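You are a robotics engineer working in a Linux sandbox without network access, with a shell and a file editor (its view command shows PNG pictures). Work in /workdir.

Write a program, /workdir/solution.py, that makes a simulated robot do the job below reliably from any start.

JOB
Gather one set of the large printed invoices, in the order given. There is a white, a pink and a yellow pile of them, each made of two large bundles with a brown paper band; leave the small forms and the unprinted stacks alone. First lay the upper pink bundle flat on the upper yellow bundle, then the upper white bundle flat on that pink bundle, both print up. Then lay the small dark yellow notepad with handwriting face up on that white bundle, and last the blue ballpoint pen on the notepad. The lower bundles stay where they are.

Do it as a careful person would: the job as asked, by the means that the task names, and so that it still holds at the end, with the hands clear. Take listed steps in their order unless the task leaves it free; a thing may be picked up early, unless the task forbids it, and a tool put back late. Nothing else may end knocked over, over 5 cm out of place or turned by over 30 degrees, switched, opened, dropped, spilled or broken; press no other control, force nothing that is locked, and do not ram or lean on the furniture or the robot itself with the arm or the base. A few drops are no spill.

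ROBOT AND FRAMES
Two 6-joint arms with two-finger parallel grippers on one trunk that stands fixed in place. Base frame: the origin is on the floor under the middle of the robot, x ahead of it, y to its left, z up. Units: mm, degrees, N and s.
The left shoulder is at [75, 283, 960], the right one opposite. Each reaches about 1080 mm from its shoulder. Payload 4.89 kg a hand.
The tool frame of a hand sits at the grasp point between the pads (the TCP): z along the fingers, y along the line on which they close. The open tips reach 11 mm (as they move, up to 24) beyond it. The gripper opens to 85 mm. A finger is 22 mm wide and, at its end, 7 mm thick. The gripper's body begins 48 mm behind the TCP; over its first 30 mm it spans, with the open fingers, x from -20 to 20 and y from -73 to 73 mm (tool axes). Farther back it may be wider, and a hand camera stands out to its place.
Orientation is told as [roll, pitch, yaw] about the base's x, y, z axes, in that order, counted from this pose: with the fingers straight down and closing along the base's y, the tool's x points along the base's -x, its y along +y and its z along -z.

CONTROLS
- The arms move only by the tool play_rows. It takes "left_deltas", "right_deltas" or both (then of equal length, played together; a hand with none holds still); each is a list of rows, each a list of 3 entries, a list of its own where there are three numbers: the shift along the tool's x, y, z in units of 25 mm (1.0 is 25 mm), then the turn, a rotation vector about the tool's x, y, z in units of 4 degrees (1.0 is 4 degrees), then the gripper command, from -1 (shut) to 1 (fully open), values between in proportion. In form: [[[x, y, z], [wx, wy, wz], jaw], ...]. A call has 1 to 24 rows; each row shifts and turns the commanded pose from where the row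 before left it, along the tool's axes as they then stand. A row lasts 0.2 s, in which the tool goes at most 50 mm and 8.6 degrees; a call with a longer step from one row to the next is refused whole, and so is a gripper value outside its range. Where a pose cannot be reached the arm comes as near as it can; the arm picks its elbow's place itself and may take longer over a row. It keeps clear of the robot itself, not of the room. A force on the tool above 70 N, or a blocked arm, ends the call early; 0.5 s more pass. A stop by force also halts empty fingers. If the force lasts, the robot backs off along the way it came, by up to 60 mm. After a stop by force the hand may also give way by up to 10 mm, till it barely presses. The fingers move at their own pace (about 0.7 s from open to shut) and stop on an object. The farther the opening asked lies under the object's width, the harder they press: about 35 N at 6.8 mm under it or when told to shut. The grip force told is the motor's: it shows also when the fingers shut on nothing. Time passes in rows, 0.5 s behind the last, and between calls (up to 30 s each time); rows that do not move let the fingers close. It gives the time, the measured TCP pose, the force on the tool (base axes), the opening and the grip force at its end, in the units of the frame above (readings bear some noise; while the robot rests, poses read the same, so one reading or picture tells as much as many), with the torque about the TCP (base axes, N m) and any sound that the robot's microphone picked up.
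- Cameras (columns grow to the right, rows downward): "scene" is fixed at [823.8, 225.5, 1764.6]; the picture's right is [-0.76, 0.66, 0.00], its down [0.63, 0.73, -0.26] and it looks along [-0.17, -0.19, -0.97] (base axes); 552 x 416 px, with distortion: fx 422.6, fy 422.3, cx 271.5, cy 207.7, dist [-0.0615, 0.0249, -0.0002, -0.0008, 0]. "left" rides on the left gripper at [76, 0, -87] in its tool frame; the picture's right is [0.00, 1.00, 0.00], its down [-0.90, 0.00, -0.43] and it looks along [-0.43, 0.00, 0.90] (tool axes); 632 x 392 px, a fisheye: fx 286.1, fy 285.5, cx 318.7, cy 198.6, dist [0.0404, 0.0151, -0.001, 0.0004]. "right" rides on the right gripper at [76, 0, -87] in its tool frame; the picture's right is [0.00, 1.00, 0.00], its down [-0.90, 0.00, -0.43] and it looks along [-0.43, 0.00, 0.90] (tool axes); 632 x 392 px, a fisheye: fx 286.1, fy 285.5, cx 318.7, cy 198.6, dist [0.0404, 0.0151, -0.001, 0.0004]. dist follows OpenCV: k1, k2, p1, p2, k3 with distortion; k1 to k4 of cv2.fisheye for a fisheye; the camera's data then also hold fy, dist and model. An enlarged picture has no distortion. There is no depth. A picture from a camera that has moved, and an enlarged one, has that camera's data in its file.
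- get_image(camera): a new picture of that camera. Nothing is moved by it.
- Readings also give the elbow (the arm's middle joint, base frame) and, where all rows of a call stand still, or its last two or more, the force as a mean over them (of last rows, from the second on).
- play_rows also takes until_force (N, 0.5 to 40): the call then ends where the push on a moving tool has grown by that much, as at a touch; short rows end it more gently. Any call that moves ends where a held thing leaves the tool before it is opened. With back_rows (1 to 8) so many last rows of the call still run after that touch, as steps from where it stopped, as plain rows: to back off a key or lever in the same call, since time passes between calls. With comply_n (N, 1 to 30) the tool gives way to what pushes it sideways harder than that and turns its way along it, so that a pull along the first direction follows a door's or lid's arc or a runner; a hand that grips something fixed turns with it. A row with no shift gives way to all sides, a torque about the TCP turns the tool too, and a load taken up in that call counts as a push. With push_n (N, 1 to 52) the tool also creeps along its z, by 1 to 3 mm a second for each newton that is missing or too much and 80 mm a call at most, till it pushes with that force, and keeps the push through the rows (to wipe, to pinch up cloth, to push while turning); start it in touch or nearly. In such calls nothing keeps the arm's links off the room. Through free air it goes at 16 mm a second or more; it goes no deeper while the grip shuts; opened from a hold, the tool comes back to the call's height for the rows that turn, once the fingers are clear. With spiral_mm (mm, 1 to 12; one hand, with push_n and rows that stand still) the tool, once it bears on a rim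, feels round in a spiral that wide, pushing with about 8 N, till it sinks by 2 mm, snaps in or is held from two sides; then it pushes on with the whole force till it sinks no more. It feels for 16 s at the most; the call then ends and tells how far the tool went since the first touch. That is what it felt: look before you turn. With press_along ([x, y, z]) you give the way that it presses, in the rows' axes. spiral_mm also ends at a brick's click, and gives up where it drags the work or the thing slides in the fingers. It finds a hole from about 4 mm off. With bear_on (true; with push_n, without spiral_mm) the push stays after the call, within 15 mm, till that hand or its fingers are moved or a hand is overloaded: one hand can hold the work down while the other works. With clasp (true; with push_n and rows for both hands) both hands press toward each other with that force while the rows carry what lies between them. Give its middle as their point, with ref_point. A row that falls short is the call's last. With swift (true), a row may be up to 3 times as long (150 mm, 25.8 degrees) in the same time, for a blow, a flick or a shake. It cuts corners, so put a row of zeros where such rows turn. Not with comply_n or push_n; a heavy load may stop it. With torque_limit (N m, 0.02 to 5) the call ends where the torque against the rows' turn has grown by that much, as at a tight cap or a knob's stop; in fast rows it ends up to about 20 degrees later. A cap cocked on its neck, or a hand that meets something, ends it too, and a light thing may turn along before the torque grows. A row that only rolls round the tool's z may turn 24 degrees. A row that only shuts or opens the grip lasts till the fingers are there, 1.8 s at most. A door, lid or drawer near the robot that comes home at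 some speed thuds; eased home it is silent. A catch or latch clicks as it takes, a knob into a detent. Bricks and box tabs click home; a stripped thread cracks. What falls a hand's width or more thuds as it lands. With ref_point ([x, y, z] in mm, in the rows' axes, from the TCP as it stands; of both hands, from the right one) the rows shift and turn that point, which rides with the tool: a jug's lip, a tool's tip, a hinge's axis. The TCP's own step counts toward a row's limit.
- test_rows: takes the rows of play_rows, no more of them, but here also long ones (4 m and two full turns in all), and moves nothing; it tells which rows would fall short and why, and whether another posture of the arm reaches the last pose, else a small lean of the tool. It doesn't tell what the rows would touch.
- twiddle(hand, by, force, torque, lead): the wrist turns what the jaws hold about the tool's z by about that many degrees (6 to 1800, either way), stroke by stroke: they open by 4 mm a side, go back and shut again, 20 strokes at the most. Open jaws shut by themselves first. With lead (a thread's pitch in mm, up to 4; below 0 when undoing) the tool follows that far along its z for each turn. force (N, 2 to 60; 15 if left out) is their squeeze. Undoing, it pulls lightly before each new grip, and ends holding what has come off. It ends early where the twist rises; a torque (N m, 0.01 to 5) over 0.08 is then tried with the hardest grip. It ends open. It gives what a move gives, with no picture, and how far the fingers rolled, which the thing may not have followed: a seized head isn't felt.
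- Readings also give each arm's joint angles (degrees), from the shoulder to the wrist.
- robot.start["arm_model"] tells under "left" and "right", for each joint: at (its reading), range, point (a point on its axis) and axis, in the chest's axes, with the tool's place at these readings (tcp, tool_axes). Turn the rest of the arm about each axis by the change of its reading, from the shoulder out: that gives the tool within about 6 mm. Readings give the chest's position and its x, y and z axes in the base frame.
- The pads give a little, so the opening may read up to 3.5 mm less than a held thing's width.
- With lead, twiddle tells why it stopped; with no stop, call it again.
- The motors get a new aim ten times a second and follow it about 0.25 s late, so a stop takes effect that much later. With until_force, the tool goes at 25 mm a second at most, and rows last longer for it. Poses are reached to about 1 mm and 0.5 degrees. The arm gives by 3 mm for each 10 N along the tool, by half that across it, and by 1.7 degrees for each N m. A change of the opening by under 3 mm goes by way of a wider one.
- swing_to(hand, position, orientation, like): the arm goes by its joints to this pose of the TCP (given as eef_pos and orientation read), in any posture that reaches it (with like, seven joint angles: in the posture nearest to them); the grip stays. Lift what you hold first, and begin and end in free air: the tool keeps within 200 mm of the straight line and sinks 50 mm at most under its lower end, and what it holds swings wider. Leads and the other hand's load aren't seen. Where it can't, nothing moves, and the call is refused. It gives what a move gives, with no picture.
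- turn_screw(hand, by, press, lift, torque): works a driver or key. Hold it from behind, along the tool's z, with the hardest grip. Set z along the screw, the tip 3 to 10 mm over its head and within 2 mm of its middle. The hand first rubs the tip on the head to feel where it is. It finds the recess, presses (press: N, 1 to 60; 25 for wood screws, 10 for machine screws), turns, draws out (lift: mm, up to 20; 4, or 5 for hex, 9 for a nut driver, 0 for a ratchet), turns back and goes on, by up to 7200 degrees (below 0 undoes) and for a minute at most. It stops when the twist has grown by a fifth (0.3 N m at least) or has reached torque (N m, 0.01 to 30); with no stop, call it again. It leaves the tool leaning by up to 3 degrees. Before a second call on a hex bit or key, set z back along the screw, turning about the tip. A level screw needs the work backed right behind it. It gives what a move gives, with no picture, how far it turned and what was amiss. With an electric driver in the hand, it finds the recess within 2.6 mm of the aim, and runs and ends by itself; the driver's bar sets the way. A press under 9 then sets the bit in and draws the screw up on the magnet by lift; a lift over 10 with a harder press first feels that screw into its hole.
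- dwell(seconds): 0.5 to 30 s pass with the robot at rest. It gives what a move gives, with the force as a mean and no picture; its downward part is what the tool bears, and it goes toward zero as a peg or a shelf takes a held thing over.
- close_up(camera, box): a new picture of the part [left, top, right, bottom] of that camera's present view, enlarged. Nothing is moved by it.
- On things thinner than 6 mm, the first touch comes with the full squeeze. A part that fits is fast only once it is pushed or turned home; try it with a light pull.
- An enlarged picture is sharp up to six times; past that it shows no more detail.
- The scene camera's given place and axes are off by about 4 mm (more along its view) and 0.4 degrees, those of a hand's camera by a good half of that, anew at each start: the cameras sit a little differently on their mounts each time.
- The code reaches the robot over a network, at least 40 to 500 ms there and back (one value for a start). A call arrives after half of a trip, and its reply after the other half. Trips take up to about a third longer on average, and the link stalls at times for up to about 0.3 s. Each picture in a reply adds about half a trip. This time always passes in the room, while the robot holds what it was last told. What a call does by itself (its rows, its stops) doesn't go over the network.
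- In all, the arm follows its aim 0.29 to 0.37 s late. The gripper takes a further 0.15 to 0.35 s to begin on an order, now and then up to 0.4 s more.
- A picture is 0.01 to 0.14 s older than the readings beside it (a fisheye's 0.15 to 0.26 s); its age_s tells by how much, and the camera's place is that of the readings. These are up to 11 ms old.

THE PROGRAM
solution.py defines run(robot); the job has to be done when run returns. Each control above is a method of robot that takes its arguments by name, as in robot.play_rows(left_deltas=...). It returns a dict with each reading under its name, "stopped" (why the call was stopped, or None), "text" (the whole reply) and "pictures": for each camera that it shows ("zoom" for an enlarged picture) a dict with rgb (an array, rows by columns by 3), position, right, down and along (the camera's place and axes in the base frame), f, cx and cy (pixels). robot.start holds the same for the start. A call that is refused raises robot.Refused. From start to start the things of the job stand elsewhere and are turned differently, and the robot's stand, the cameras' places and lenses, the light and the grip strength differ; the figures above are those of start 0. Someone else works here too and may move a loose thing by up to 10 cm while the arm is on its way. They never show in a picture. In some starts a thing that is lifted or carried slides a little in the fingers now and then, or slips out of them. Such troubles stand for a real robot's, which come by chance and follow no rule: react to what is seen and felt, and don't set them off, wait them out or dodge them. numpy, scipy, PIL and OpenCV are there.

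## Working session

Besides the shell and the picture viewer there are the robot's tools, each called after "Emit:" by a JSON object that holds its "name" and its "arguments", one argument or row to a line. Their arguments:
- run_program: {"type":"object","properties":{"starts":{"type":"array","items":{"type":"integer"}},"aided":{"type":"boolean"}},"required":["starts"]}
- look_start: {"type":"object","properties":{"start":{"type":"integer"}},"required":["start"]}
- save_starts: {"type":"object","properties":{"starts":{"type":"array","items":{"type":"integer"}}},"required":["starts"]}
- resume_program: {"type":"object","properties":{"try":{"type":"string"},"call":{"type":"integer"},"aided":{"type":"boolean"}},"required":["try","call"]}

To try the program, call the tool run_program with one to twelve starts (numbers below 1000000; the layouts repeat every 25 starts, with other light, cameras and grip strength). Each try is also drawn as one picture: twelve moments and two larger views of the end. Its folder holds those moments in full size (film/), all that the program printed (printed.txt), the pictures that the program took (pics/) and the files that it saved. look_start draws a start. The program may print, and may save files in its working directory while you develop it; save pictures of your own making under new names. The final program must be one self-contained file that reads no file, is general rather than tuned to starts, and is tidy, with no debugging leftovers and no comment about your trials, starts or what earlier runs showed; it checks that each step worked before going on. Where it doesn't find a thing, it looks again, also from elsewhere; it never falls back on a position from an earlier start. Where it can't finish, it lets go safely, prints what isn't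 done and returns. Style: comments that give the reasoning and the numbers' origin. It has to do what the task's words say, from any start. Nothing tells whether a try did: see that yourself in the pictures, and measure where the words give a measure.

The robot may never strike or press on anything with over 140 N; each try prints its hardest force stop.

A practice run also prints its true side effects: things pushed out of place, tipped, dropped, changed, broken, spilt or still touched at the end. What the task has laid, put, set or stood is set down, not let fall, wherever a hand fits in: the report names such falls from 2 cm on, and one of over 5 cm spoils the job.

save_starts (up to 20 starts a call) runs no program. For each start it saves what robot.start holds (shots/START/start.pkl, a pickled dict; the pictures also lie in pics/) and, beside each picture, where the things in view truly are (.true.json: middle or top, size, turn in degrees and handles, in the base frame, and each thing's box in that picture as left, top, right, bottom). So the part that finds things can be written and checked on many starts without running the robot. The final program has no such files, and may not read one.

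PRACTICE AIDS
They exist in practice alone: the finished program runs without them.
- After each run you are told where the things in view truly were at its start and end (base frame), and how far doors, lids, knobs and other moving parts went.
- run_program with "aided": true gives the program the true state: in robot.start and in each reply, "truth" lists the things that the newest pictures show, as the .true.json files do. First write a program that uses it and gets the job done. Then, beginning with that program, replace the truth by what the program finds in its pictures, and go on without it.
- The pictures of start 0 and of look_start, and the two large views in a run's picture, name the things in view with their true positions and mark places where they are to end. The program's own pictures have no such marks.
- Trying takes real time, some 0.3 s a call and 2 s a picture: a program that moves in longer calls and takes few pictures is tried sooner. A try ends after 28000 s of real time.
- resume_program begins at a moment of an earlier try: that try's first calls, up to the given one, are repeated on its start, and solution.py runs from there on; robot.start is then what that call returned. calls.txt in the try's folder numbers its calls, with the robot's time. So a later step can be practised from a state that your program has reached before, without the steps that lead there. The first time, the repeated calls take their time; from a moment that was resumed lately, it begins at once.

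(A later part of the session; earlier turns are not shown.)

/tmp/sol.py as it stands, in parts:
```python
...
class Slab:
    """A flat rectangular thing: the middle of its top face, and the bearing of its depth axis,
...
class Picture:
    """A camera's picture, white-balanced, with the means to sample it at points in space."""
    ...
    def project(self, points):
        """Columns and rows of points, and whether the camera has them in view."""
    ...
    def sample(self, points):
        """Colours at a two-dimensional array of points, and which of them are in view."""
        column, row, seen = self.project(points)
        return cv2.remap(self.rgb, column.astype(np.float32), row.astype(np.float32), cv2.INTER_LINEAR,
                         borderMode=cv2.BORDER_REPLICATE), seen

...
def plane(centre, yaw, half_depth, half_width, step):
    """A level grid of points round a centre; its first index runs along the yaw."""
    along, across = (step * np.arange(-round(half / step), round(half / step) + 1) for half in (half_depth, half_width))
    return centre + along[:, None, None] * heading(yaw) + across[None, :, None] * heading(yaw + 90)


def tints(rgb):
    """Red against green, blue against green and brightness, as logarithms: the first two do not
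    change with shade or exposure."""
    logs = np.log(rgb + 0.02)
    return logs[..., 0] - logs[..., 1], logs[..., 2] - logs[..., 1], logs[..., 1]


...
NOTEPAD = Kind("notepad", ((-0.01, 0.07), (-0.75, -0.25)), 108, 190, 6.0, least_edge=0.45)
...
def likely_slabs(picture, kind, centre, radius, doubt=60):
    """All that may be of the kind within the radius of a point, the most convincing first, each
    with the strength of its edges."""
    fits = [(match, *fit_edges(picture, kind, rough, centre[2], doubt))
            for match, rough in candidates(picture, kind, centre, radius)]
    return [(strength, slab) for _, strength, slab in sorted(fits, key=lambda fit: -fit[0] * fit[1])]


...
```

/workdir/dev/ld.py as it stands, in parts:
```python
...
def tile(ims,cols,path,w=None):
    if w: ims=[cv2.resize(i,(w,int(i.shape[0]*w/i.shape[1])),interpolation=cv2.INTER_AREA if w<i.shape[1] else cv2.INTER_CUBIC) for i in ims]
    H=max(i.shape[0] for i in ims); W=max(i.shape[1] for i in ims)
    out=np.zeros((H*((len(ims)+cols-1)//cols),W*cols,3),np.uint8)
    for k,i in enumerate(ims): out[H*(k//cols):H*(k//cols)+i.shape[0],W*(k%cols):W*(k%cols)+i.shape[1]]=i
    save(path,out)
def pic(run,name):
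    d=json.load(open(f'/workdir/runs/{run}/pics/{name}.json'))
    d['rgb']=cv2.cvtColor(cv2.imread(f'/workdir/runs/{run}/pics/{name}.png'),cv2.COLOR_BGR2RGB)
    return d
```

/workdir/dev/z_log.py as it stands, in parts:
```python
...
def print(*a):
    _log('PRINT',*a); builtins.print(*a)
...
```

View /workdir/runs/043_start200/film.png

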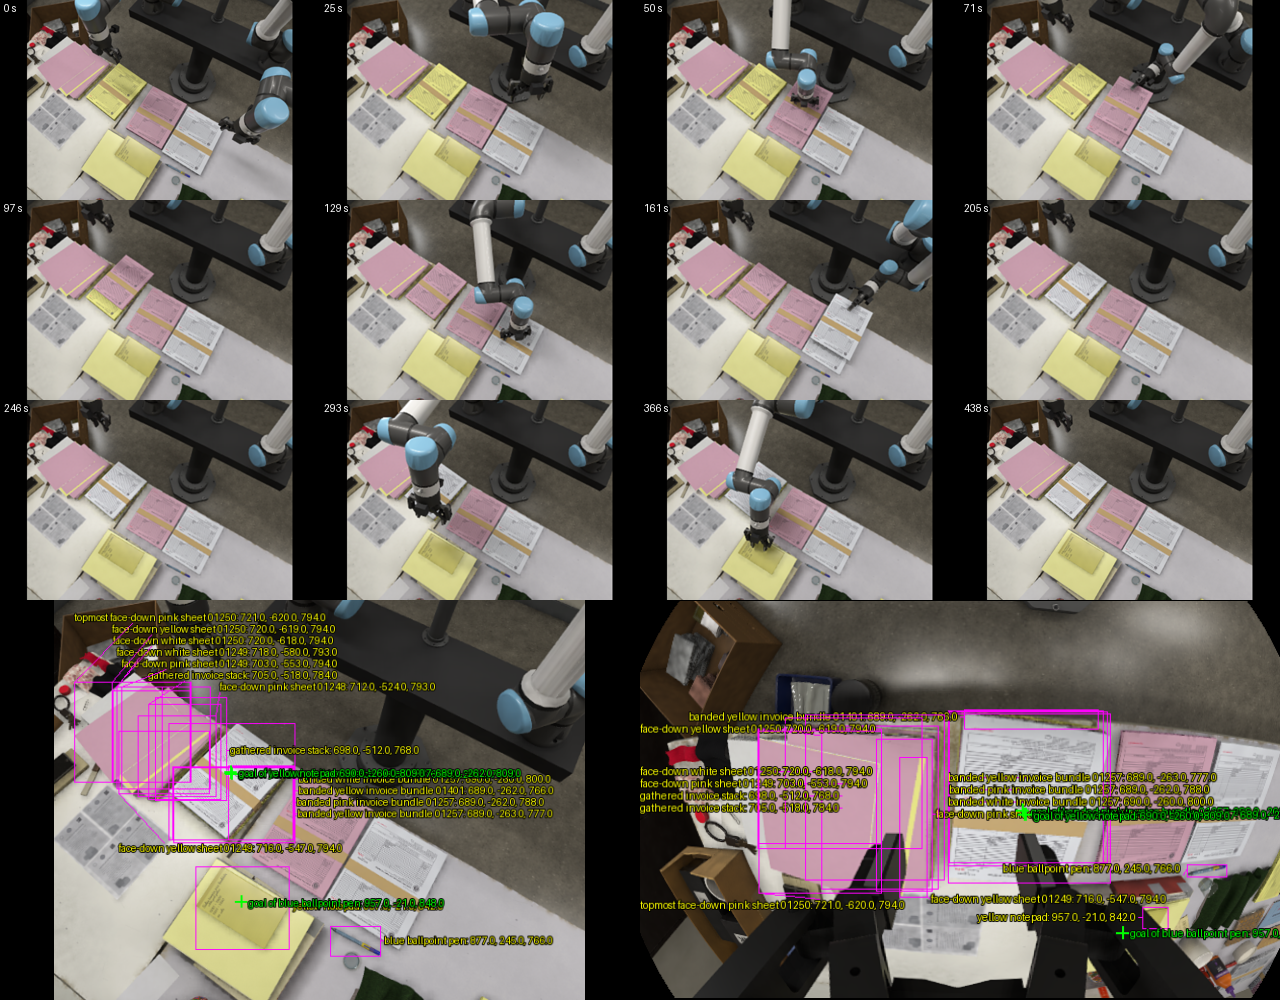

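```bash
cd /workdir && cat dev/a_pic.py dev/a_see.py
```

```text
# ---------------------------------------------------------------- pictures

class Picture:
    """A camera's picture, white-balanced, with the means to sample it at points in space."""

    def __init__(self, data, on_hand):
        self.data, self.on_hand = data, on_hand
        self.position = np.array(data["position"], float)
        self.frame = np.array([data["right"], data["down"], data["along"]], float)
        # The table and the white paper are the commonest bright colour near the line from warm to
        # cool light (blue = -0.7 red), so that colour is made white; clipped pixels count less.
        # What is brighter still is cut off at the level where the first channel clips, which
        # keeps overexposed paper white too.
        rgb = np.asarray(data["rgb"], np.float32) / 255
        pixels = rgb[::2, ::2].reshape(-1, 3)
        red, blue, light = tints(pixels)
        weights = np.exp(3 * light - ((blue + 0.7 * red - 0.02) / 0.06) ** 2) * np.where(pixels.max(1) > 0.98, 0.2, 1)
        counts, edges, _ = np.histogram2d(red, blue, 61, [[-0.305, 0.305]] * 2, weights=weights)
        peak = np.unravel_index(ndimage.gaussian_filter(counts, 2.0).argmax(), counts.shape)
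        gains = np.exp([-edges[peak[0]] - 0.005, 0.0, -edges[peak[1]] - 0.005]).astype(np.float32)
        self.rgb = np.minimum(rgb * gains, gains.min()) / np.float32(np.percentile(np.exp(light), 85))

    def project(self, points):
        """Columns and rows of points, and whether the camera has them in view."""
        x, y, z = np.moveaxis((points - self.position) @ self.frame.T, -1, 0)
        x, y = x / np.maximum(z, 1.0), y / np.maximum(z, 1.0)
        radius = np.hypot(x, y) + 1e-9
        k, model = self.data.get("dist"), self.data.get("model")
        u, v = x, y
        if model == "fisheye":
            angle = np.arctan(radius)
            scale = angle * np.polyval([k[3], k[2], k[1], k[0], 1], angle ** 2) / radius
            u, v = x * scale, y * scale
        elif k is not None:
            scale = np.polyval([k[4], k[1], k[0], 1], radius ** 2)
            u = x * scale + 2 * k[2] * x * y + k[3] * (radius ** 2 + 2 * x * x)
            v = y * scale + 2 * k[3] * x * y + k[2] * (radius ** 2 + 2 * y * y)
        column = self.data["f"] * u + self.data["cx"]
        row = self.data.get("fy", self.data["f"]) * v + self.data["cy"]
        rows, columns = self.rgb.shape[:2]
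        seen = (z > 1) & (radius < 1.6) & (column > 1) & (column < columns - 2) & (row > 1) & (row < rows - 2)
        if self.on_hand:
            # The open fingers fill the view from 7 degrees below its axis on, but for the gap
            # between them (from the camera's place on the hand and the fingers' size).
            seen &= (y < 0.12) | ((np.abs(x) < 0.29) & (y < 0.6))
        return column, row, seen

    def sample(self, points):
        """Colours at a two-dimensional array of points, and which of them are in view."""
        column, row, seen = self.project(points)
        return cv2.remap(self.rgb, column.astype(np.float32), row.astype(np.float32), cv2.INTER_LINEAR,
                         borderMode=cv2.BORDER_REPLICATE), seen

    def at_height(self, points, z):
        """Where the lines of sight through points meet the height z."""
        return self.position + (points - self.position) * (self.position[2] - z) / (self.position[2] - points[..., 2:])


def plane(centre, yaw, half_depth, half_width, step):
    """A level grid of points round a centre; its first index runs along the yaw."""
    along, across = (step * np.arange(-round(half / step), round(half / step) + 1) for half in (half_depth, half_width))
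    return centre + along[:, None, None] * heading(yaw) + across[None, :, None] * heading(yaw + 90)


def tints(rgb):
    """Red against green, blue against green and brightness, as logarithms: the first two do not
    change with shade or exposure."""
    logs = np.log(rgb + 0.02)
    return logs[..., 0] - logs[..., 1], logs[..., 2] - logs[..., 1], logs[..., 1]


# ---------------------------------------------------------------- finding flat things

@dataclass(frozen=True)
class Kind:
    """What a flat thing is like. The tint is a range of red and one of blue, as tints() gives them."""
    name: str
    tint: tuple
    depth: float
    width: float
    thickness: float = 0.0
    banded: bool = False
    least_edge: float = 0.35    # edge strength (see fit_edges) under which a fit is some other thing


# Letter-size paper is 216 x 279; band and ragged edges make a bundle 3 mm wider. The band is
# 30 mm wide and its middle lies 19 mm off the bundle's. Each range runs from the paper's full
# tint to the third of it that glare or overexposure may leave.
PINK = Kind("pink bundle", ((0.08, 0.24), (0.04, 0.15)), 279, 219, 11.5, True)
WHITE = Kind("white bundle", ((-0.04, 0.01), (-0.03, 0.08)), 279, 219, 11.5, True)
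YELLOW = Kind("yellow bundle", ((-0.03, 0.03), (-0.56, -0.16)), 279, 219, 11.5, True)
NOTEPAD = Kind("notepad", ((-0.01, 0.07), (-0.75, -0.25)), 108, 190, 6.0, least_edge=0.45)
BLANK_STACK = Kind("blank stack", ((-0.03, 0.03), (-0.46, -0.12)), 216, 279, least_edge=0.3)
BAND_TINT, BAND_WIDTH, BAND_OFFSET = ((0.02, 0.18), (-0.43, -0.2)), 30.0, 19.0


def likeness(colours, tint):
    """1 for bright paper of that tint, falling to 0 before the next kind of paper."""
    miss = sum(((values - np.clip(values, *limits)) / 0.06) ** 2 for values, limits in zip(colours, tint))
    return np.exp(-np.minimum(miss, 20)) * np.clip(3 * colours[2] + 3.0, 0, 1)


def box_mean(image, step, depth, width, along=0.0, across=0.0):
    """At each grid point, the mean over a box whose middle lies that far off it."""
    size = np.maximum(1, np.round([width / step, depth / step])).astype(int)
    shift = -np.array([across, along]) / step - 0.5 * (1 - size % 2)
    mean = cv2.blur(image.astype(np.float32), tuple(size))
    return np.maximum(cv2.warpAffine(mean, np.c_[np.eye(2), shift], image.shape[1::-1]), 0)


def match_bundle(colours, seen, kind, step):
    """How well a brown band with paper of the kind's tint on both sides fits at each point. A pale
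    band and yellow paper may have the same tint, but side by side they differ by 0.1 at least."""
    band, paper = likeness(colours, BAND_TINT) * seen, likeness(colours, kind.tint) * seen
    score, half = 1.0, kind.width / 2
    for across in (-half / 2, half / 2):
        score *= box_mean(band, step, BAND_WIDTH - 10, half, 0, across)
        strips = np.array([[box_mean(tint + 1, step, BAND_WIDTH - 10, half, way * BAND_WIDTH, across)
                            for tint in colours[:2]] for way in (0, -1, 1)])
        for way in (-1, 1):
            contrast = np.minimum(np.hypot(*(strips[way] - strips[0])) / 0.08, 1)
            score *= contrast * box_mean(paper, step, 70, half, way * 58, across)
    return score ** (1 / 3)


def match_plain(colours, seen, kind, step):
    """How well a yellow rectangle that is yellower than all round it fits at each point. The
    notepad may cover a part of it."""
    paper = np.maximum(likeness(colours, kind.tint), likeness(colours, NOTEPAD.tint)) * seen
    yellow = paper * np.clip(-colours[1], 0, 0.7)
    parts = []
    for way in (-1, 1):
        ends = [box_mean(yellow, step, 12, kind.width - 24, way * (kind.depth / 2 + off)) for off in (-14, 14)]
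        sides = [box_mean(yellow, step, kind.depth - 24, 12, 0, way * (kind.width / 2 + off)) for off in (-14, 14)]
        parts += [np.clip((inner - outer) / 0.2 + 0.2, 0.01, 1) for inner, outer in (ends, sides)]
    return np.prod(parts, axis=0) ** (1 / 3) * box_mean(paper, step, kind.depth, kind.width)


def candidates(picture, kind, centre, radius, step=4.0):
    """Rough poses of things of the kind within the radius of a point at about their height,
    each with how well it matches, the best first. A plain rectangle matches only at its right
    size, which in a near view depends on its height."""
    found = []
    rises = (0, -35, 35) if picture.on_hand and not kind.banded else (0,)
    for yaw, rise in product(range(-90, 90, 6), rises):
        points = plane(centre + UP * rise, yaw, radius + 160, radius + 160, step)
        rgb, seen = picture.sample(points)
        score = (match_bundle if kind.banded else match_plain)(tints(rgb), seen, kind, step)
        peaks = (score == cv2.dilate(score, np.ones((15, 15)))) & (score > 0.5)
        found += [(value, Slab(point, yaw, kind.depth, kind.width))
                  for value, point in zip(score[peaks], points[peaks]) if norm(point - centre) < radius]
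    kept = []
    for value, slab in sorted(found, key=lambda pair: -pair[0]):
        if all(norm(flat(picture.at_height(slab.top, other.top[2]) - other.top)) > 70
               or abs(wrap(slab.yaw - other.yaw, 180)) > 60 for _, other in kept):
            kept.append((value, slab))
    return kept[:4]


def edge_profiles(picture, kind, slab, step):
    """Along the slab's depth and then along its width: how much of an edge runs across it at each
    place, with the thing's own colour behind that edge, and with it before that edge. Each 12 mm
    of edge counts 1 at most, so a faint edge along a whole side outweighs a strong one along a
    part of it."""
    rgb, seen = picture.sample(plane(slab.top, slab.yaw, slab.depth / 2 + 48, slab.width / 2 + 48, step))
    colours = tints(rgb)
    own = np.maximum(likeness(colours, kind.tint), kind.banded * likeness(colours, BAND_TINT))
    # Print and shade change the brightness only, so it counts less than the tints.
    layers = np.dstack([3 * colours[0], 2 * colours[1], 0.7 * colours[2], (0.25 + 0.75 * own) * seen])
    profiles, inset, trim = [], round(5 / step), round(58 / step)
    for image in (layers, layers.transpose(1, 0, 2)):
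        smooth = cv2.blur(np.ascontiguousarray(image[:, trim:-trim], np.float32), (round(12 / step), 1))
        slope = ndimage.gaussian_filter1d(smooth[..., :3], 1.5 / step, axis=0, order=1) / step
        change = np.linalg.norm(slope, axis=-1)
        profiles.append([(change / (change + 0.06) * np.roll(smooth[..., 3], way * inset, axis=0)).mean(axis=1)
                         for way in (-1, 1)])
    return profiles


def fit_edges(picture, kind, guess, height, doubt, step=1.5):
    """Shift, turn and scale the outline onto the picture's edges. The scale gives the height, within
    the doubt of the expected one; to stray by 60 mm costs as much as a weak edge, lest the outline
    take an edge of what lies under the thing. Returns the edges' mean strength, and the slab."""
    guess = replace(guess, top=picture.at_height(guess.top, height))
    rises = np.arange(-doubt, doubt + 1.0)
    scales = (picture.position[2] - height) / (picture.position[2] - height - rises)
    shifts = np.arange(-36, 36.1, 0.5)

    def pair(profiles, size, middle=0.0):
        """Strength of two edges that far apart, by height and by shift."""
        places = [(shifts + scales[:, None] * (middle + way * size / 2)) / step for way in (-1, 1)]
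        grid = np.arange(len(profiles[0])) - (len(profiles[0]) - 1) / 2
        return sum(np.interp(place, grid, profile) for place, profile in zip(places, profiles))

    def fit_at(yaw):
        slab = replace(guess, yaw=yaw)
        ends, sides = edge_profiles(picture, kind, slab, step)
        along, across = pair(ends, kind.depth), pair(sides, kind.width)
        if kind.banded:
            along += np.maximum(pair(ends, BAND_WIDTH, BAND_OFFSET), pair(ends, BAND_WIDTH, -BAND_OFFSET))
        totals = (along.max(axis=1) + across.max(axis=1)) / (6 if kind.banded else 4) - 0.1 * (rises / 60) ** 2
        best = totals.argmax()
        top = slab.top + slab.axis * shifts[along[best].argmax()] + slab.side * shifts[across[best].argmax()]
        return totals[best], replace(slab, top=picture.at_height(top, height + rises[best]))

    best = (0.0, guess)
    for reach, stride in ((6 if kind.banded else 15, 1.5), (0.9, 0.3)):
        best = max((fit_at(best[1].yaw + off) for off in np.arange(-reach, reach + 0.1, stride)),
                   key=lambda pair: pair[0])
    return best[0], replace(best[1], yaw=wrap(best[1].yaw, 180))


def shows_handwriting(picture, slab):
    """Whether this is dark yellow paper with ink at one end only. The small yellow forms have the
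    notepad's size but print all over; the blank stack is paler and brighter. What is not yellowish
    at all, like a pen that lies on it, is left out."""
    rgb, _ = picture.sample(plane(slab.top, slab.yaw, slab.depth / 2 - 8, slab.width / 2 - 8, 1.0))
    _, blue, light = tints(rgb)
    ink = cv2.morphologyEx(ndimage.gaussian_filter(light, 1.2), cv2.MORPH_BLACKHAT, np.ones((13, 13)))
    ink *= ~ndimage.binary_dilation(ndimage.gaussian_filter(blue, 1.2) > -0.1, iterations=8)
    first, middle, last = (third.mean() for third in np.array_split(ink, 3, axis=1))
    is_dark = np.percentile(blue, 25) + np.median(light) < -0.42     # the quartile passes over glare
    return is_dark and max(first, last) > 2 * max(middle, min(first, last))


def likely_slabs(picture, kind, centre, radius, doubt=60):
    """All that may be of the kind within the radius of a point, the most convincing first, each
    with the strength of its edges."""
    fits = [(match, *fit_edges(picture, kind, rough, centre[2], doubt))
            for match, rough in candidates(picture, kind, centre, radius)]
    return [(strength, slab) for _, strength, slab in sorted(fits, key=lambda fit: -fit[0] * fit[1])]


def find_slabs(picture, kind, centre, radius, doubt=60):
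    """Those of them that surely are."""
    return [slab for strength, slab in likely_slabs(picture, kind, centre, radius, doubt)
            if strength > kind.least_edge and (kind is not NOTEPAD or shows_handwriting(picture, slab))]


def has_moved(before, after, slab, step=2.0):
    """Whether the slab's print, band and edges in one picture match a later picture clearly better
    at some shift of up to 110 mm than within the cameras' error of 8 mm."""
    def pattern(picture, margin):
        rgb, seen = picture.sample(plane(slab.top, slab.yaw, slab.depth / 2 + margin, slab.width / 2 + margin, step))
        layers = np.dstack(tints(rgb)) * np.float32([3, 2, 1])
        detail = cv2.GaussianBlur(layers, (0, 0), 2 / step) - cv2.GaussianBlur(layers, (0, 0), 5 / step)
        valid = np.dstack([ndimage.binary_erosion(seen, iterations=round(10 / step), border_value=1)] * 3)
        return np.tanh(detail / 0.03) * valid, valid.astype(np.float32)

    (old, old_valid), (new, new_valid) = pattern(before, 8), pattern(after, 118)
    products, old_power, new_power = (cv2.matchTemplate(*pair, cv2.TM_CCORR)
                                      for pair in ((new, old), (new_valid, old ** 2), (new ** 2, old_valid)))
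    match = products / np.sqrt(np.maximum(old_power * new_power, 0) + 1e4)      # small overlaps count less
    near = np.hypot(*(np.indices(match.shape) - 110 / step)) * step <= 8
    return match[~near].max() > match[near].max() + 0.04
```

```bash
cd /workdir && cat dev/a_base.py && ls dev && cat dev/b.sh && cat dev/ld.py
```

```text
"""Gather one set of invoices: pink on yellow, white on pink, notepad on white, pen on notepad.

A bundle (letter size) and the notepad are far wider than the gripper and lie flat, so they are
moved the way a person does it with one hand: two fingertips slide the top one until it juts out
over the edge of its pile, a level hand pinches the part that juts out, carries it low and sets
it down jutting out again (the lower finger needs that room), and the fingertips slide it home.
One arm, the guide, points down: it looks and slides. The other, the carrier, lies level.
All lengths are in mm, angles in degrees, forces in N, in the robot's base frame.
"""
from dataclasses import dataclass, replace
from itertools import product

import cv2
import numpy as np
from scipy import ndimage
from scipy.spatial.transform import Rotation

UP = np.array([0.0, 0.0, 1.0])
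TOOL_DOWN = np.diag([-1.0, 1.0, -1.0])      # tool axes at orientation [0, 0, 0]
CAMERA_ON_HAND = np.array([76.0, 0.0, -87.0])
WORK_MIDDLE = np.array([780.0, 0.0, 800.0])  # where both arms reach on a desk; pictures give the true heights
TRAVEL_HEIGHT = 930.0                        # a TCP this high clears stacks of paper on a desk


class Trouble(Exception):
    """A step did not work out."""


def order(robot, control, **arguments):
    """Call one of the robot's controls. A refusal is trouble like any other."""
    try:
        return getattr(robot, control)(**arguments)
    except robot.Refused as refusal:
        raise Trouble(f"{control} was refused: {refusal}") from None


# ---------------------------------------------------------------- geometry

def heading(angle):
    return np.array([np.cos(np.radians(angle)), np.sin(np.radians(angle)), 0.0])


def bearing(vector):
    return float(np.degrees(np.arctan2(vector[1], vector[0])))


def wrap(angle, period=360.0):
    return (angle + period / 2) % period - period / 2


def turn(axis, angle):
    return Rotation.from_euler(axis, angle, degrees=True).as_matrix()


def flat(vector):
    return np.array([vector[0], vector[1], 0.0])


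def norm(vector):
    return float(np.linalg.norm(vector))


def pointing_down(azimuth, tilt=0.0):
    """Tool axes with the fingers down, their tips swung toward the azimuth by the tilt."""
    return turn("z", azimuth) @ turn("y", -tilt) @ TOOL_DOWN


@dataclass
class Slab:
    """A flat rectangular thing: the middle of its top face, and the bearing of its depth axis,
    which is the axis that points away from the robot when the thing lies as wanted."""
    top: np.ndarray
    yaw: float
    depth: float
    width: float

    @property
    def axis(self):
        return heading(self.yaw)

    @property
    def side(self):
        return heading(self.yaw + 90)

    @property
    def front(self):
        """The middle of the edge that faces the robot."""
        return self.top - self.axis * self.depth / 2

    def at_height(self, z):
        return replace(self, top=flat(self.top) + UP * z)

    def covers(self, points, margin=0.0):
        offset = np.asarray(points) - self.top
        return ((np.abs(offset @ self.axis) < self.depth / 2 + margin)
                & (np.abs(offset @ self.side) < self.width / 2 + margin))


# ---------------------------------------------------------------- arms

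def tip_reach(opening):
    """How far the fingertips reach beyond the TCP: 11 mm wide open, 24 shut, on the arc of a
    57 mm link whose pivot lies 5 mm outside the shut pad's joint."""
    return float(np.sqrt(57.0 ** 2 - (opening / 2 - 5) ** 2) - 32.7)


class Arm:
    """One arm. Rows go on from the commanded pose, not the measured one, so that pose is kept."""

    def __init__(self, robot, readings, hand):
        self.robot, self.readings, self.hand = robot, readings, hand
        self.sign = 1.0 if hand == "left" else -1.0
        self.opening = 85.0
        self.is_level = False
        model = robot.start["arm_model"][hand]
        joints, axes = np.array(model["point"]), np.array(model["axis"])
        self.base = joints[0] + robot.start["chest position"]
        in_plane = lambda v: norm(v - axes[1] * (v @ axes[1]))
        self.span = in_plane(joints[3] - joints[1]) + in_plane(joints[4] - joints[3])
        self.offset = abs((joints[5] - joints[0]) @ axes[1])
        self.wrist_link = abs((joints[6] - joints[5]) @ axes[5])
        self.hand_length = abs((model["tcp"] - joints[5]) @ axes[6])
        self.adopt()

    def read(self, name):
        return np.array(self.readings[f"{self.hand}_{name}"], float)

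    @property
    def position(self):
        return self.read("eef_pos")

    @property
    def axes(self):
        return Rotation.from_euler("xyz", self.read("orientation"), degrees=True).as_matrix() @ TOOL_DOWN

    def adopt(self):
        """Take the measured pose as the commanded one, as the robot does after a stop."""
        self.aim, self.aim_axes = self.position, self.axes

    def toward(self, point):
        """Bearing of the plane in which the arm stands when it works at the point."""
        line = flat(point - self.base)
        return bearing(line) + self.sign * np.degrees(np.arcsin(min(1.0, self.offset / norm(line))))

    def roll(self, position, axes):
        """How far a hand that points down is turned out of the arm's plane."""
        return wrap(bearing(axes[:, 1]) - 90 - self.toward(position))

    def reaches(self, position, axes):
        """Whether the pose is in reach with the wrist in its downward posture and the elbow still
        bent by some 25 degrees (97.5 % of the span), short of which the arm tracks badly. The
        last joint turns 175 degrees either way."""
        wrist = position - axes[:, 2] * self.hand_length
        normal = heading(self.toward(wrist) + 90)
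        link = np.cross(axes[:, 2], normal)
        inner = wrist - self.wrist_link * link / norm(link) - self.base
        return norm(inner - normal * (inner @ normal)) < 0.975 * self.span and abs(self.roll(position, axes)) < 145

    def _rows(self, poses):
        rows, position, axes = [], self.aim, self.aim_axes
        for new_position, new_axes in poses:
            shift = axes.T @ (new_position - position) / 25
            twist = Rotation.from_matrix(axes.T @ new_axes).as_rotvec(degrees=True) / 4
            rows.append([shift.tolist(), twist.tolist(), float(self.opening / 42.5 - 1)])
            position, axes = new_position, new_axes
        return rows

    def _line(self, position, axes, speed, eased, start=None):
        """Poses 0.2 s apart on a straight line; eased ones start and end slowly."""
        origin, origin_axes = start or (self.aim, self.aim_axes)
        twist = Rotation.from_matrix(origin_axes.T @ axes).as_rotvec()
        seconds = max(norm(position - origin) / speed, np.degrees(norm(twist)) / min(40.0, speed / 2))
        count = max(1, int(np.ceil(seconds / 0.2)))
        steps = np.r_[0.5, np.ones(count - 1), 0.5] if eased else np.ones(count)
        return [(origin + (position - origin) * part,
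                 origin_axes @ Rotation.from_rotvec(twist * part).as_matrix())
                for part in np.cumsum(steps) / steps.sum()]

    def _play(self, poses, **options):
        """Play poses, 24 to a call. Returns why the robot stopped early, or None."""
        for first in range(0, len(poses), 24):
            part = poses[first:first + 24]
            reply = order(self.robot, "play_rows", **{f"{self.hand}_deltas": self._rows(part)}, **options)
            self.readings.update(reply)
            self.aim, self.aim_axes = part[-1]
            if reply["stopped"]:
                self.adopt()
                return reply["stopped"]
        return None

    def follow(self, poses, opening=None, speed=240.0, exact=False):
        """Go through free air by straight lines from pose to pose, and check the arrival."""
        if opening is not None:
            self.opening = opening
        path = [(self.aim, self.aim_axes)]
        for position, axes in poses:
            path += self._line(position, axes, speed, True, path[-1])
        goal = path[-1]
        stopped = self._play(path[1:] + [goal] * 2)
        if stopped and "held thing" in stopped and self.opening > 0:
            # Open fingers that were splayed on paper count as holding it, so leaving it is no loss.
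            return self.follow(poses, speed=speed, exact=exact)
        if not stopped and (0 if exact else 6) < norm(self.position - goal[0]) < 25:
            self.adopt()        # take out what is left between the aim and the true pose
            stopped = self._play([goal] * 2)
        if stopped or norm(self.position - goal[0]) > 8:
            self.adopt()
            raise Trouble(f"the {self.hand} hand did not get to {np.round(goal[0])} ({stopped or 'out of reach'})")

    def move(self, position, axes=None, **options):
        self.follow([(position, self.aim_axes if axes is None else axes)], **options)

    def feel(self, position, force, axes=None, speed=20.0):
        """Go slowly toward a pose until the push grows by the force. Returns whether it touched."""
        axes = self.aim_axes if axes is None else axes
        touched = bool(self._play(self._line(position, axes, speed, False), until_force=force))
        if norm(self.position - self.aim) > 8:      # it was out of reach
            self.adopt()
        return touched

    def rest(self, rows=4):
        """Stand still. The force that comes with this is a mean, not a single reading."""
        self._play([(self.aim, self.aim_axes)] * rows)
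        return self.read("force")

    def set_jaws(self, opening):
        """Open or shut on the spot: 0.75 s at most to begin, 0.7 s to travel."""
        self.opening = opening
        self.rest(6)
        return float(self.read("grip_width"))

    def rub(self, position, axes, push):
        """Press down with the push and slide along a line; still rows first let the push build."""
        poses = self._line(position, axes, 35.0, True)
        while poses:
            part, poses = poses[:19], poses[19:]
            self._play([(self.aim, self.aim_axes)] * 3 + part + [part[-1]] * 2,
                       push_n=push, press_along=(self.aim_axes.T @ -UP).tolist())
        self.aim = flat(self.aim) + UP * self.position[2]

    def route(self, origin, goal, height):
        """The poses that lead from one pose to another: up to the height, over, and down."""
        (start, start_axes), (end, end_axes) = origin, goal
        if norm(flat(end - start)) < 30 and norm(end_axes - start_axes) < 0.3:
            return [goal]
        height = max(height, min(start[2], end[2]))
        stops = [(flat(start) + UP * height, start_axes)] if start[2] < height - 1 else []
        twist = self.roll(*goal) - self.roll(*origin)
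        if not self.is_level and abs(twist) > 130:
            # The short way round may pass the last joint's limit, so turn by halves. Halfway the
            # hand may lean any way, which is in reach up to some 700 mm from the shoulder.
            middle = flat(start + end) / 2 + UP * height
            middle -= heading(self.toward(middle)) * max(0.0, norm(flat(middle - self.base)) - 700)
            stops.append((middle, turn("z", twist / 2 + self.toward(middle) - self.toward(start)) @ start_axes))
        if end[2] < height - 1:
            stops.append((flat(end) + UP * height, end_axes))
        return stops + [goal]

    def travel(self, position, axes, height=TRAVEL_HEIGHT, **options):
        self.follow(self.route((self.aim, self.aim_axes), (position, axes), height), **options)

    def can_follow(self, poses):
        reply = order(self.robot, "test_rows", **{f"{self.hand}_deltas": self._rows(poses)})
        return "fall short" not in reply["text"]

    def swing(self, position, axes, like):
        """Change the arm's posture on the way to a pose."""
        orientation = Rotation.from_matrix(axes @ TOOL_DOWN.T).as_euler("xyz", degrees=True)
        self.readings.update(order(self.robot, "swing_to", hand=self.hand, position=position.tolist(),
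                                   orientation=orientation.tolist(), like=like))
        self.adopt()

    def lying_level(self, azimuth, dip=0.0):
        """Tool axes with the jaws closing vertically and the camera toward the robot's middle."""
        return turn("z", azimuth) @ turn("y", dip - 90) @ turn("z", 90 * self.sign) @ TOOL_DOWN
a_base.py
a_job.py
a_pen.py
a_pic.py
a_see.py
b.sh
bench.py
data.py
dbg.py
e1.py
e2.py
e3.py
e4.py
final_v1.py
final_v2.py
h_hold.py
inj_plans.txt
kin.py
ld.py
lib0.py
m0.png
m1.png
m2.png
mk.sh
mkpen.py
mkres.py
o0.txt
o1.txt
old
p1.py
penlab.py
s0.png
t_job.py
v.png
v1.py
v2.py
v3.py
v4.py
v5.py
v6.py
v7.py
v8.py
v9.py
w1.py
w2.py
w3.py
w4.py
w5.py
w6.py
x1.py
x2.py
x3.py
x4.py
x5.py
x6.py
y1.py
y2.py
y3.py
y4.py
y5.py
z_inj.py
z_log.py
cd /workdir/dev; cat a_base.py a_pic.py a_see.py a_pen.py a_job.py > /tmp/sol.py
import pickle, json, numpy as np, cv2
def load(i):
    s=pickle.load(open(f'/workdir/shots/{i}/start.pkl','rb'))
    T={}
    for c in ['scene','left','right']:
        for t in json.load(open(f'/workdir/shots/{i}/pics/000_{c}.true.json'))['things']:
            T[t['name']]=t
    return s,T
def save(p,rgb): cv2.imwrite(p,cv2.cvtColor(np.ascontiguousarray(rgb),cv2.COLOR_RGB2BGR))
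import glob
def looks(run):
    return [pickle.load(open(f,'rb')) for f in sorted(glob.glob(f'/workdir/runs/{run}/look*.pkl'))]
def tile(ims,cols,path,w=None):
    if w: ims=[cv2.resize(i,(w,int(i.shape[0]*w/i.shape[1])),interpolation=cv2.INTER_AREA if w<i.shape[1] else cv2.INTER_CUBIC) for i in ims]
    H=max(i.shape[0] for i in ims); W=max(i.shape[1] for i in ims)
    out=np.zeros((H*((len(ims)+cols-1)//cols),W*cols,3),np.uint8)
    for k,i in enumerate(ims): out[H*(k//cols):H*(k//cols)+i.shape[0],W*(k%cols):W*(k%cols)+i.shape[1]]=i
    save(path,out)
def pic(run,name):
    d=json.load(open(f'/workdir/runs/{run}/pics/{name}.json'))
    d['rgb']=cv2.cvtColor(cv2.imread(f'/workdir/runs/{run}/pics/{name}.png'),cv2.COLOR_BGR2RGB)
    return d
```

View /workdir/runs/043_start200/pics/138_right.png

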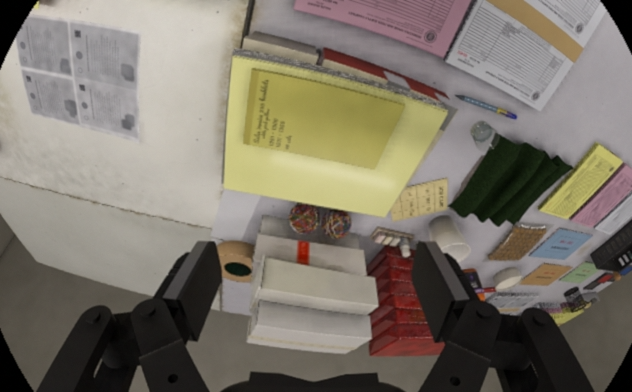

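```bash
cd /workdir/dev && sh b.sh && cat bench.py | head -50; for f in y3 y4 y5; do echo "--- $f"; head -40 $f.py; done; ls ../runs | tr '\n' ' '
```

```text
# perception benchmark: logged looks with synthetic light + saved starts with real light.  bench.py [looks|shots|hard] 
import sys,os,re,time; sys.path.insert(0,'/tmp')
os.environ['OMP_NUM_THREADS']='1'; os.environ['OPENBLAS_NUM_THREADS']='1'
from ld import *
import sol; from sol import *
from multiprocessing import Pool
cv2.setNumThreads(1)
K={k.name:k for k in (PINK,WHITE,YELLOW,NOTEPAD,PEN,BLANK_STACK)}
num=lambda s:[float(x) for x in re.findall(r'-?\d+\.?\d*',s)]
def look_cases():
    out=[]
    for run in sorted(os.listdir('../runs')):
        if run[:3] not in('013','014','017','029'): continue
        shots=[float(l.split()[1]) for l in open(f'../runs/{run}/calls.txt') if 'get_image' in l]
        names=sorted(f[:-4] for f in os.listdir(f'../runs/{run}/pics') if f.endswith('.png') and not f.startswith('000'))
        seen=set()
        for l in open(f'../runs/{run}/log.txt'):
            m=re.match(r'(\d+) spot \(, ([a-z ]+), (\[.*\]), 190\) -> S(.*)',l)
            if m:
                n=[n for n,t in zip(names,shots) if t>int(m[1])-0.5][0]
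                if n not in seen and 'scene' not in n: seen.add(n); out.append((run,n,m[2],num(m[3]),num(m[4])))
            m=re.match(r'(\d+) support_of \(notepad, S(.*)\) -> \(S(.*)',l)
            if m and num(m[3])[2]>825:
                n=[n for n,t in zip(names,shots) if t>int(m[1])-0.5][0]; c=num(m[2])[:3]; c[2]-=6
                out.append((run,n,'blank stack',c,num(m[3])[:4]))
    return out
def relight(rgb,k,red,green=0):
    a=rgb.astype(np.float32); g=a[...,1]; lv=np.percentile(g,93)
    if k: a=np.minimum(a*k/lv,1)*235
    a=a*np.exp(np.array([red+green,0,-0.7*red+green])-max(0,red,-0.7*red)*0.3)
    return np.clip(a,0,255).astype(np.uint8)
def find(P,kind,c,r):
    c=np.array(c,float)
    if kind is PEN: return [p for p in [find_pen(P,c,r)] if p]
    return find_slabs(P,kind,c,r,*([0] if kind is BLANK_STACK else []))
def judge(P,kind,res,want,tol):
    if not res: return 'miss',0
    w=np.array(want[:3])
    if kind is BLANK_STACK: res=[s for s in res if s.covers(w+[-77,50,0])] or res
    e=norm(P.at_height(res[0].top,w[2])-w); a=abs(wrap(res[0].yaw-want[3],360 if kind is PEN else 180))
    return ('ok' if e<tol and a<4 and abs(res[0].top[2]-w[2])<tol*2 else 'BAD'),(round(e,1),round(float(a),1),round(res[0].top[2]-w[2]))
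def do_look(a):
    (run,n,k,c,want),light=a; d=pic(run,n); d['rgb']=relight(d['rgb'],*light); P=Picture(d,True)
    if k=='pen': c=[c[0],c[1],want[2]]
    return (k,light,run,n)+judge(P,K[k],find(P,K[k],c,190),want,5)
TN={'pink bundle':'banded pink invoice bundle 01257','white bundle':'banded white invoice bundle 01257','yellow bundle':'banded yellow invoice bundle 01257','notepad':'yellow notepad','pen':'blue ballpoint pen'}
def do_shot(a):
    i,cam,k=a; s,T=load(i); P=Picture(s['pictures'][cam],cam!='scene'); t=T.get(TN[k])
    if not t: return None
    w=np.array(t['centre'])+[0,0,0 if k=='pen' else t['size'][2]/2]; yaw=t['yaw']+(180 if k=='pen' else 90)
--- y3
import sys,os; sys.path.insert(0,'/tmp')
from ld import *
from sol import *
def t(c): l=np.log(c/255+0.02); return np.array([l[0]-l[1],l[2]-l[1]],float)
for run in sys.argv[1:]:
    i=int(run.split('start')[1]); s,T=load(i%25)
    names=sorted(f[:-4] for f in os.listdir(f'../runs/{run}/pics') if f.endswith('.png'))
    for n in names[:24]:
        d=pic(run,n); P=Picture(d,'scene' not in n); P.rgb=np.asarray(d['rgb'],np.float32); out=''
        for c in ('yellow','white'):
            tt=T[f'banded {c} invoice bundle 01257']; top=np.array(tt['centre'])+[0,0,6]; yaw=tt['yaw']+90
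            rgb,seen=P.sample(plane(top+heading(yaw)*19,yaw,6,90,2))
            if seen.mean()>0.4: out+=f' band_{c} {np.median(rgb[seen],0).astype(int)}'
            rgb,seen=P.sample(plane(top-heading(yaw)*65,yaw,55,90,2))
            if seen.mean()>0.4: out+=f' {c} {np.percentile(rgb[seen],60,axis=0).astype(int)}'
        g=P.rgb.mean(2); m=g>3
        print(n,'mean %.0f lin %.0f med %.0f p90 %.0f'%(g[m].mean(),(((g[m]/255)**2.2).mean())**(1/2.2)*255,np.median(g[m]),np.percentile(g[m],90)),out)
--- y4
# white balance candidates vs. truth on saved starts
import sys,os; sys.path.insert(0,'/tmp')
from ld import *
from sol import *
rows=pickle.load(open('/tmp/colours.pkl','rb'))
def t(c): l=np.log(c/255+0.02); return np.array([l[0]-l[1],l[2]-l[1]],float)
def wb(rgb,wc,win,p=3):
    px=rgb[::2,::2].reshape(-1,3).astype(np.float32)/255
    red,blue,light=tints(px)
    w=np.exp(p*light)*np.where(px.max(1)>0.98,wc,1)*np.exp(-((blue+0.7*red-0.02)/win)**2)
    counts,edges,_=np.histogram2d(red,blue,61,[[-0.305,0.305]]*2,weights=w)
    peak=np.unravel_index(ndimage.gaussian_filter(counts,2.0).argmax(),counts.shape)
    return edges[list(peak)]+0.005
S={}
res={}
for r in rows:
    if r['i'] not in S: S={r['i']:load(r['i'])[0]}
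    rgb=np.asarray(S[r['i']]['pictures'][r['cam']]['rgb'])
    ref=None
    for k,off in(('white',(0,0)),('table',(0.018,0.005)),('band_white',(0.152,-0.36)),('band_pink',(0.152,-0.36)),('pink',(0.218,0.072))):
        if k in r and r[k].max()<245: ref=t(r[k])-off; break
    if ref is None: continue
    for opt in((1,0.05),(0.2,0.04),(0.2,0.05),(0.2,0.06),(0.2,0.08)):
        res.setdefault(opt,[]).append((*(wb(rgb,*opt)-ref),r['i'],r['cam']))
for o,v in res.items():
    a=np.array([x[:2] for x in v]); print(o,len(a),'red',np.percentile(a[:,0],[0,2,50,98,100]).round(3),'blue',np.percentile(a[:,1],[0,2,50,98,100]).round(3),[x[2:] for x in v if abs(x[0])>0.04 or abs(x[1])>0.04][:12])
--- y5
from bench import *
for run,names in (('031_start158','011_left 014_left 016_left 021_left 000_scene'),('031_start151','012_right 014_right 017_right 022_right 040_right 042_right 045_right 149_right 151_right 153_right 158_right 257_right 259_right 261_right 265_right')):
    s,T=load(int(run[-3:])%25)
    for n in names.split():
        P=Picture(pic(run,n),'scene' not in n); out=''
        for k in ('pink bundle','yellow bundle','white bundle','notepad'):
            c=np.array(T[TN[k]]['centre'])+[0,0,6]
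            for c in ([c] if k in('yellow bundle',) or '158' in run else [c,np.array([650,-260,800.])]):
                out+=' | '+k[:4]+' '+' '.join(str(r.top.round().astype(int).tolist()).replace(' ','') for r in find(P,K[k],c,190))
        print(n,out,flush=True)
003_start0 004_start7 005_start2 006_start2 007_start2 008_start6 009_start0 009_start1 009_start10 009_start3 009_start4 009_start7 010_start0 011_start0 011_start1 011_start10 011_start12 011_start4 011_start7 012_start10 012_start2 012_start7 013_start40 013_start41 013_start42 013_start43 013_start44 013_start45 013_start46 013_start47 014_start13 014_start18 014_start20 014_start31 014_start35 014_start9 015_start9 016_start9 017_start50 017_start51 017_start52 017_start54 017_start55 017_start57 017_start58 017_start59 018_start59 019_start10 019_start12 019_start5 019_start6 020_start6 021_start6 022_start6 023_start2 023_start5 023_start6 023_start7 024_start7 025_start75 025_start76 025_start77 025_start78 025_start79 025_start80 025_start81 025_start82 025_start83 025_start84 026_start81 027_start81 028_start103 028_start104 028_start108 028_start111 028_start112 028_start113 029_start81 029_start85 029_start86 029_start87 030_start81 031_start150 031_start151 031_start152 031_start153 031_start154 031_start155 031_start156 031_start157 031_start158 031_start159 037_start157 038_start157 039_start152 040_start152 041_start157 042_start160 042_start162 042_start175 042_start176 042_start177 042_start178 042_start181 042_start183 043_start179 043_start180 043_start182 043_start184 043_start200 043_start202 043_start207 043_start208 
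```

```bash
cd /workdir/dev && cat > q1.py <<'E'
import sys; sys.path.insert(0,'/tmp')
from sol import *
from ld import pic, tile
np.set_printoptions(precision=2,suppress=True)
ims=[]
for n in ('136_right','138_right','149_right','159_right'):
    d=pic('043_start200',n); P=Picture(d,True)
    true=Slab(np.array([957,-21,845.]),2,108,190)
    fits=likely_slabs(P,NOTEPAD,np.array([925,-10,845.]),190)
    print(n,[(round(s,2),x.top) for s,x in fits[:2]], 'tight',[(round(s,2),x.top) for s,x in likely_slabs(P,NOTEPAD,np.array([925,-10,845.]),190,4)[:1]])
    rgb,_=P.sample(plane(true.top,2,45,85,2)); print(' pad',np.percentile(np.dstack(tints(rgb)).reshape(-1,3),[10,50,90],axis=0).T.tolist())
    rgb,_=P.sample(plane(np.array([1070,0,839.]),0,25,100,2)); print(' stack',np.percentile(np.dstack(tints(rgb)).reshape(-1,3),[10,50,90],axis=0).T.round(2).tolist())
    im=d['rgb'].copy()
    for s,col in ((fits[0][1],(255,0,0)),(true,(0,0,255))):
        c=np.array([s.top+s.axis*a*s.depth/2+s.side*b*s.width/2 for a,b in ((1,1),(1,-1),(-1,-1),(-1,1),(1,1))])
        pts=np.concatenate([np.linspace(c[i],c[i+1],12) for i in range(4)])
        u,v,_=P.project(pts)
        for a,b in zip(u,v): cv2.circle(im,(int(round(a)),int(round(b))),1,col,-1)
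    ims.append(im)
tile(ims,2,'v.png')
E
python q1.py
```

```text
136_right [(np.float64(0.54), array([930.42, -29.68, 877.  ])), (np.float64(0.4), array([970.44, -66.98, 880.  ]))] tight [(np.float64(0.53), array([952.52, -20.7 , 847.  ]))]
 pad [[0.0257153682410717, 0.030469343066215515, 0.03538901805877685], [-0.6478983879089355, -0.6249527335166931, -0.4990343809127808], [-0.17875304520130156, -0.07427497208118439, -0.02054770104587079]]
 stack [[0.0, 0.01, 0.01], [-0.41, -0.39, -0.37], [0.1, 0.11, 0.12]]
138_right [(np.float64(0.56), array([952.71, -21.35, 848.  ])), (np.float64(0.22), array([976.43, -65.19, 872.  ]))] tight [(np.float64(0.56), array([952.71, -21.35, 848.  ]))]
 pad [[0.026013386249542237, 0.03103332221508026, 0.03599775955080986], [-0.6565791487693786, -0.62163245677948, -0.5393085718154907], [-0.25380590558052063, -0.14813058078289032, -0.06774140298366546]]
 stack [[0.0, 0.01, 0.01], [-0.39, -0.37, -0.33], [0.09, 0.1, 0.12]]
149_right [(np.float64(0.56), array([953.13, -19.69, 848.  ])), (np.float64(0.17), array([964.87, -55.37, 841.  ]))] tight [(np.float64(0.56), array([953.13, -19.69, 848.  ]))]
 pad [[0.036140620708465576, 0.04058387875556946, 0.045423999428749084], [-0.651331877708435, -0.6325347423553467, -0.582439637184143], [-0.20497457385063172, -0.1508447825908661, -0.09063731282949448]]
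 stack [[0.01, 0.01, 0.02], [-0.4, -0.35, -0.28], [0.08, 0.09, 0.15]]
159_right [(np.float64(0.57), array([954.82, -22.39, 849.  ])), (np.float64(0.21), array([983.17, -66.68, 845.  ]))] tight [(np.float64(0.57), array([954.82, -22.39, 849.  ]))]
 pad [[0.02702709399163723, 0.03086562640964985, 0.035225266218185426], [-0.6508156418800354, -0.6348713040351868, -0.6039969086647033], [-0.09433341473340986, -0.03839576244354248, -0.0028269396629184516]]
 stack [[-0.0, 0.0, 0.01], [-0.35, -0.3, -0.23], [0.21, 0.23, 0.23]]
```

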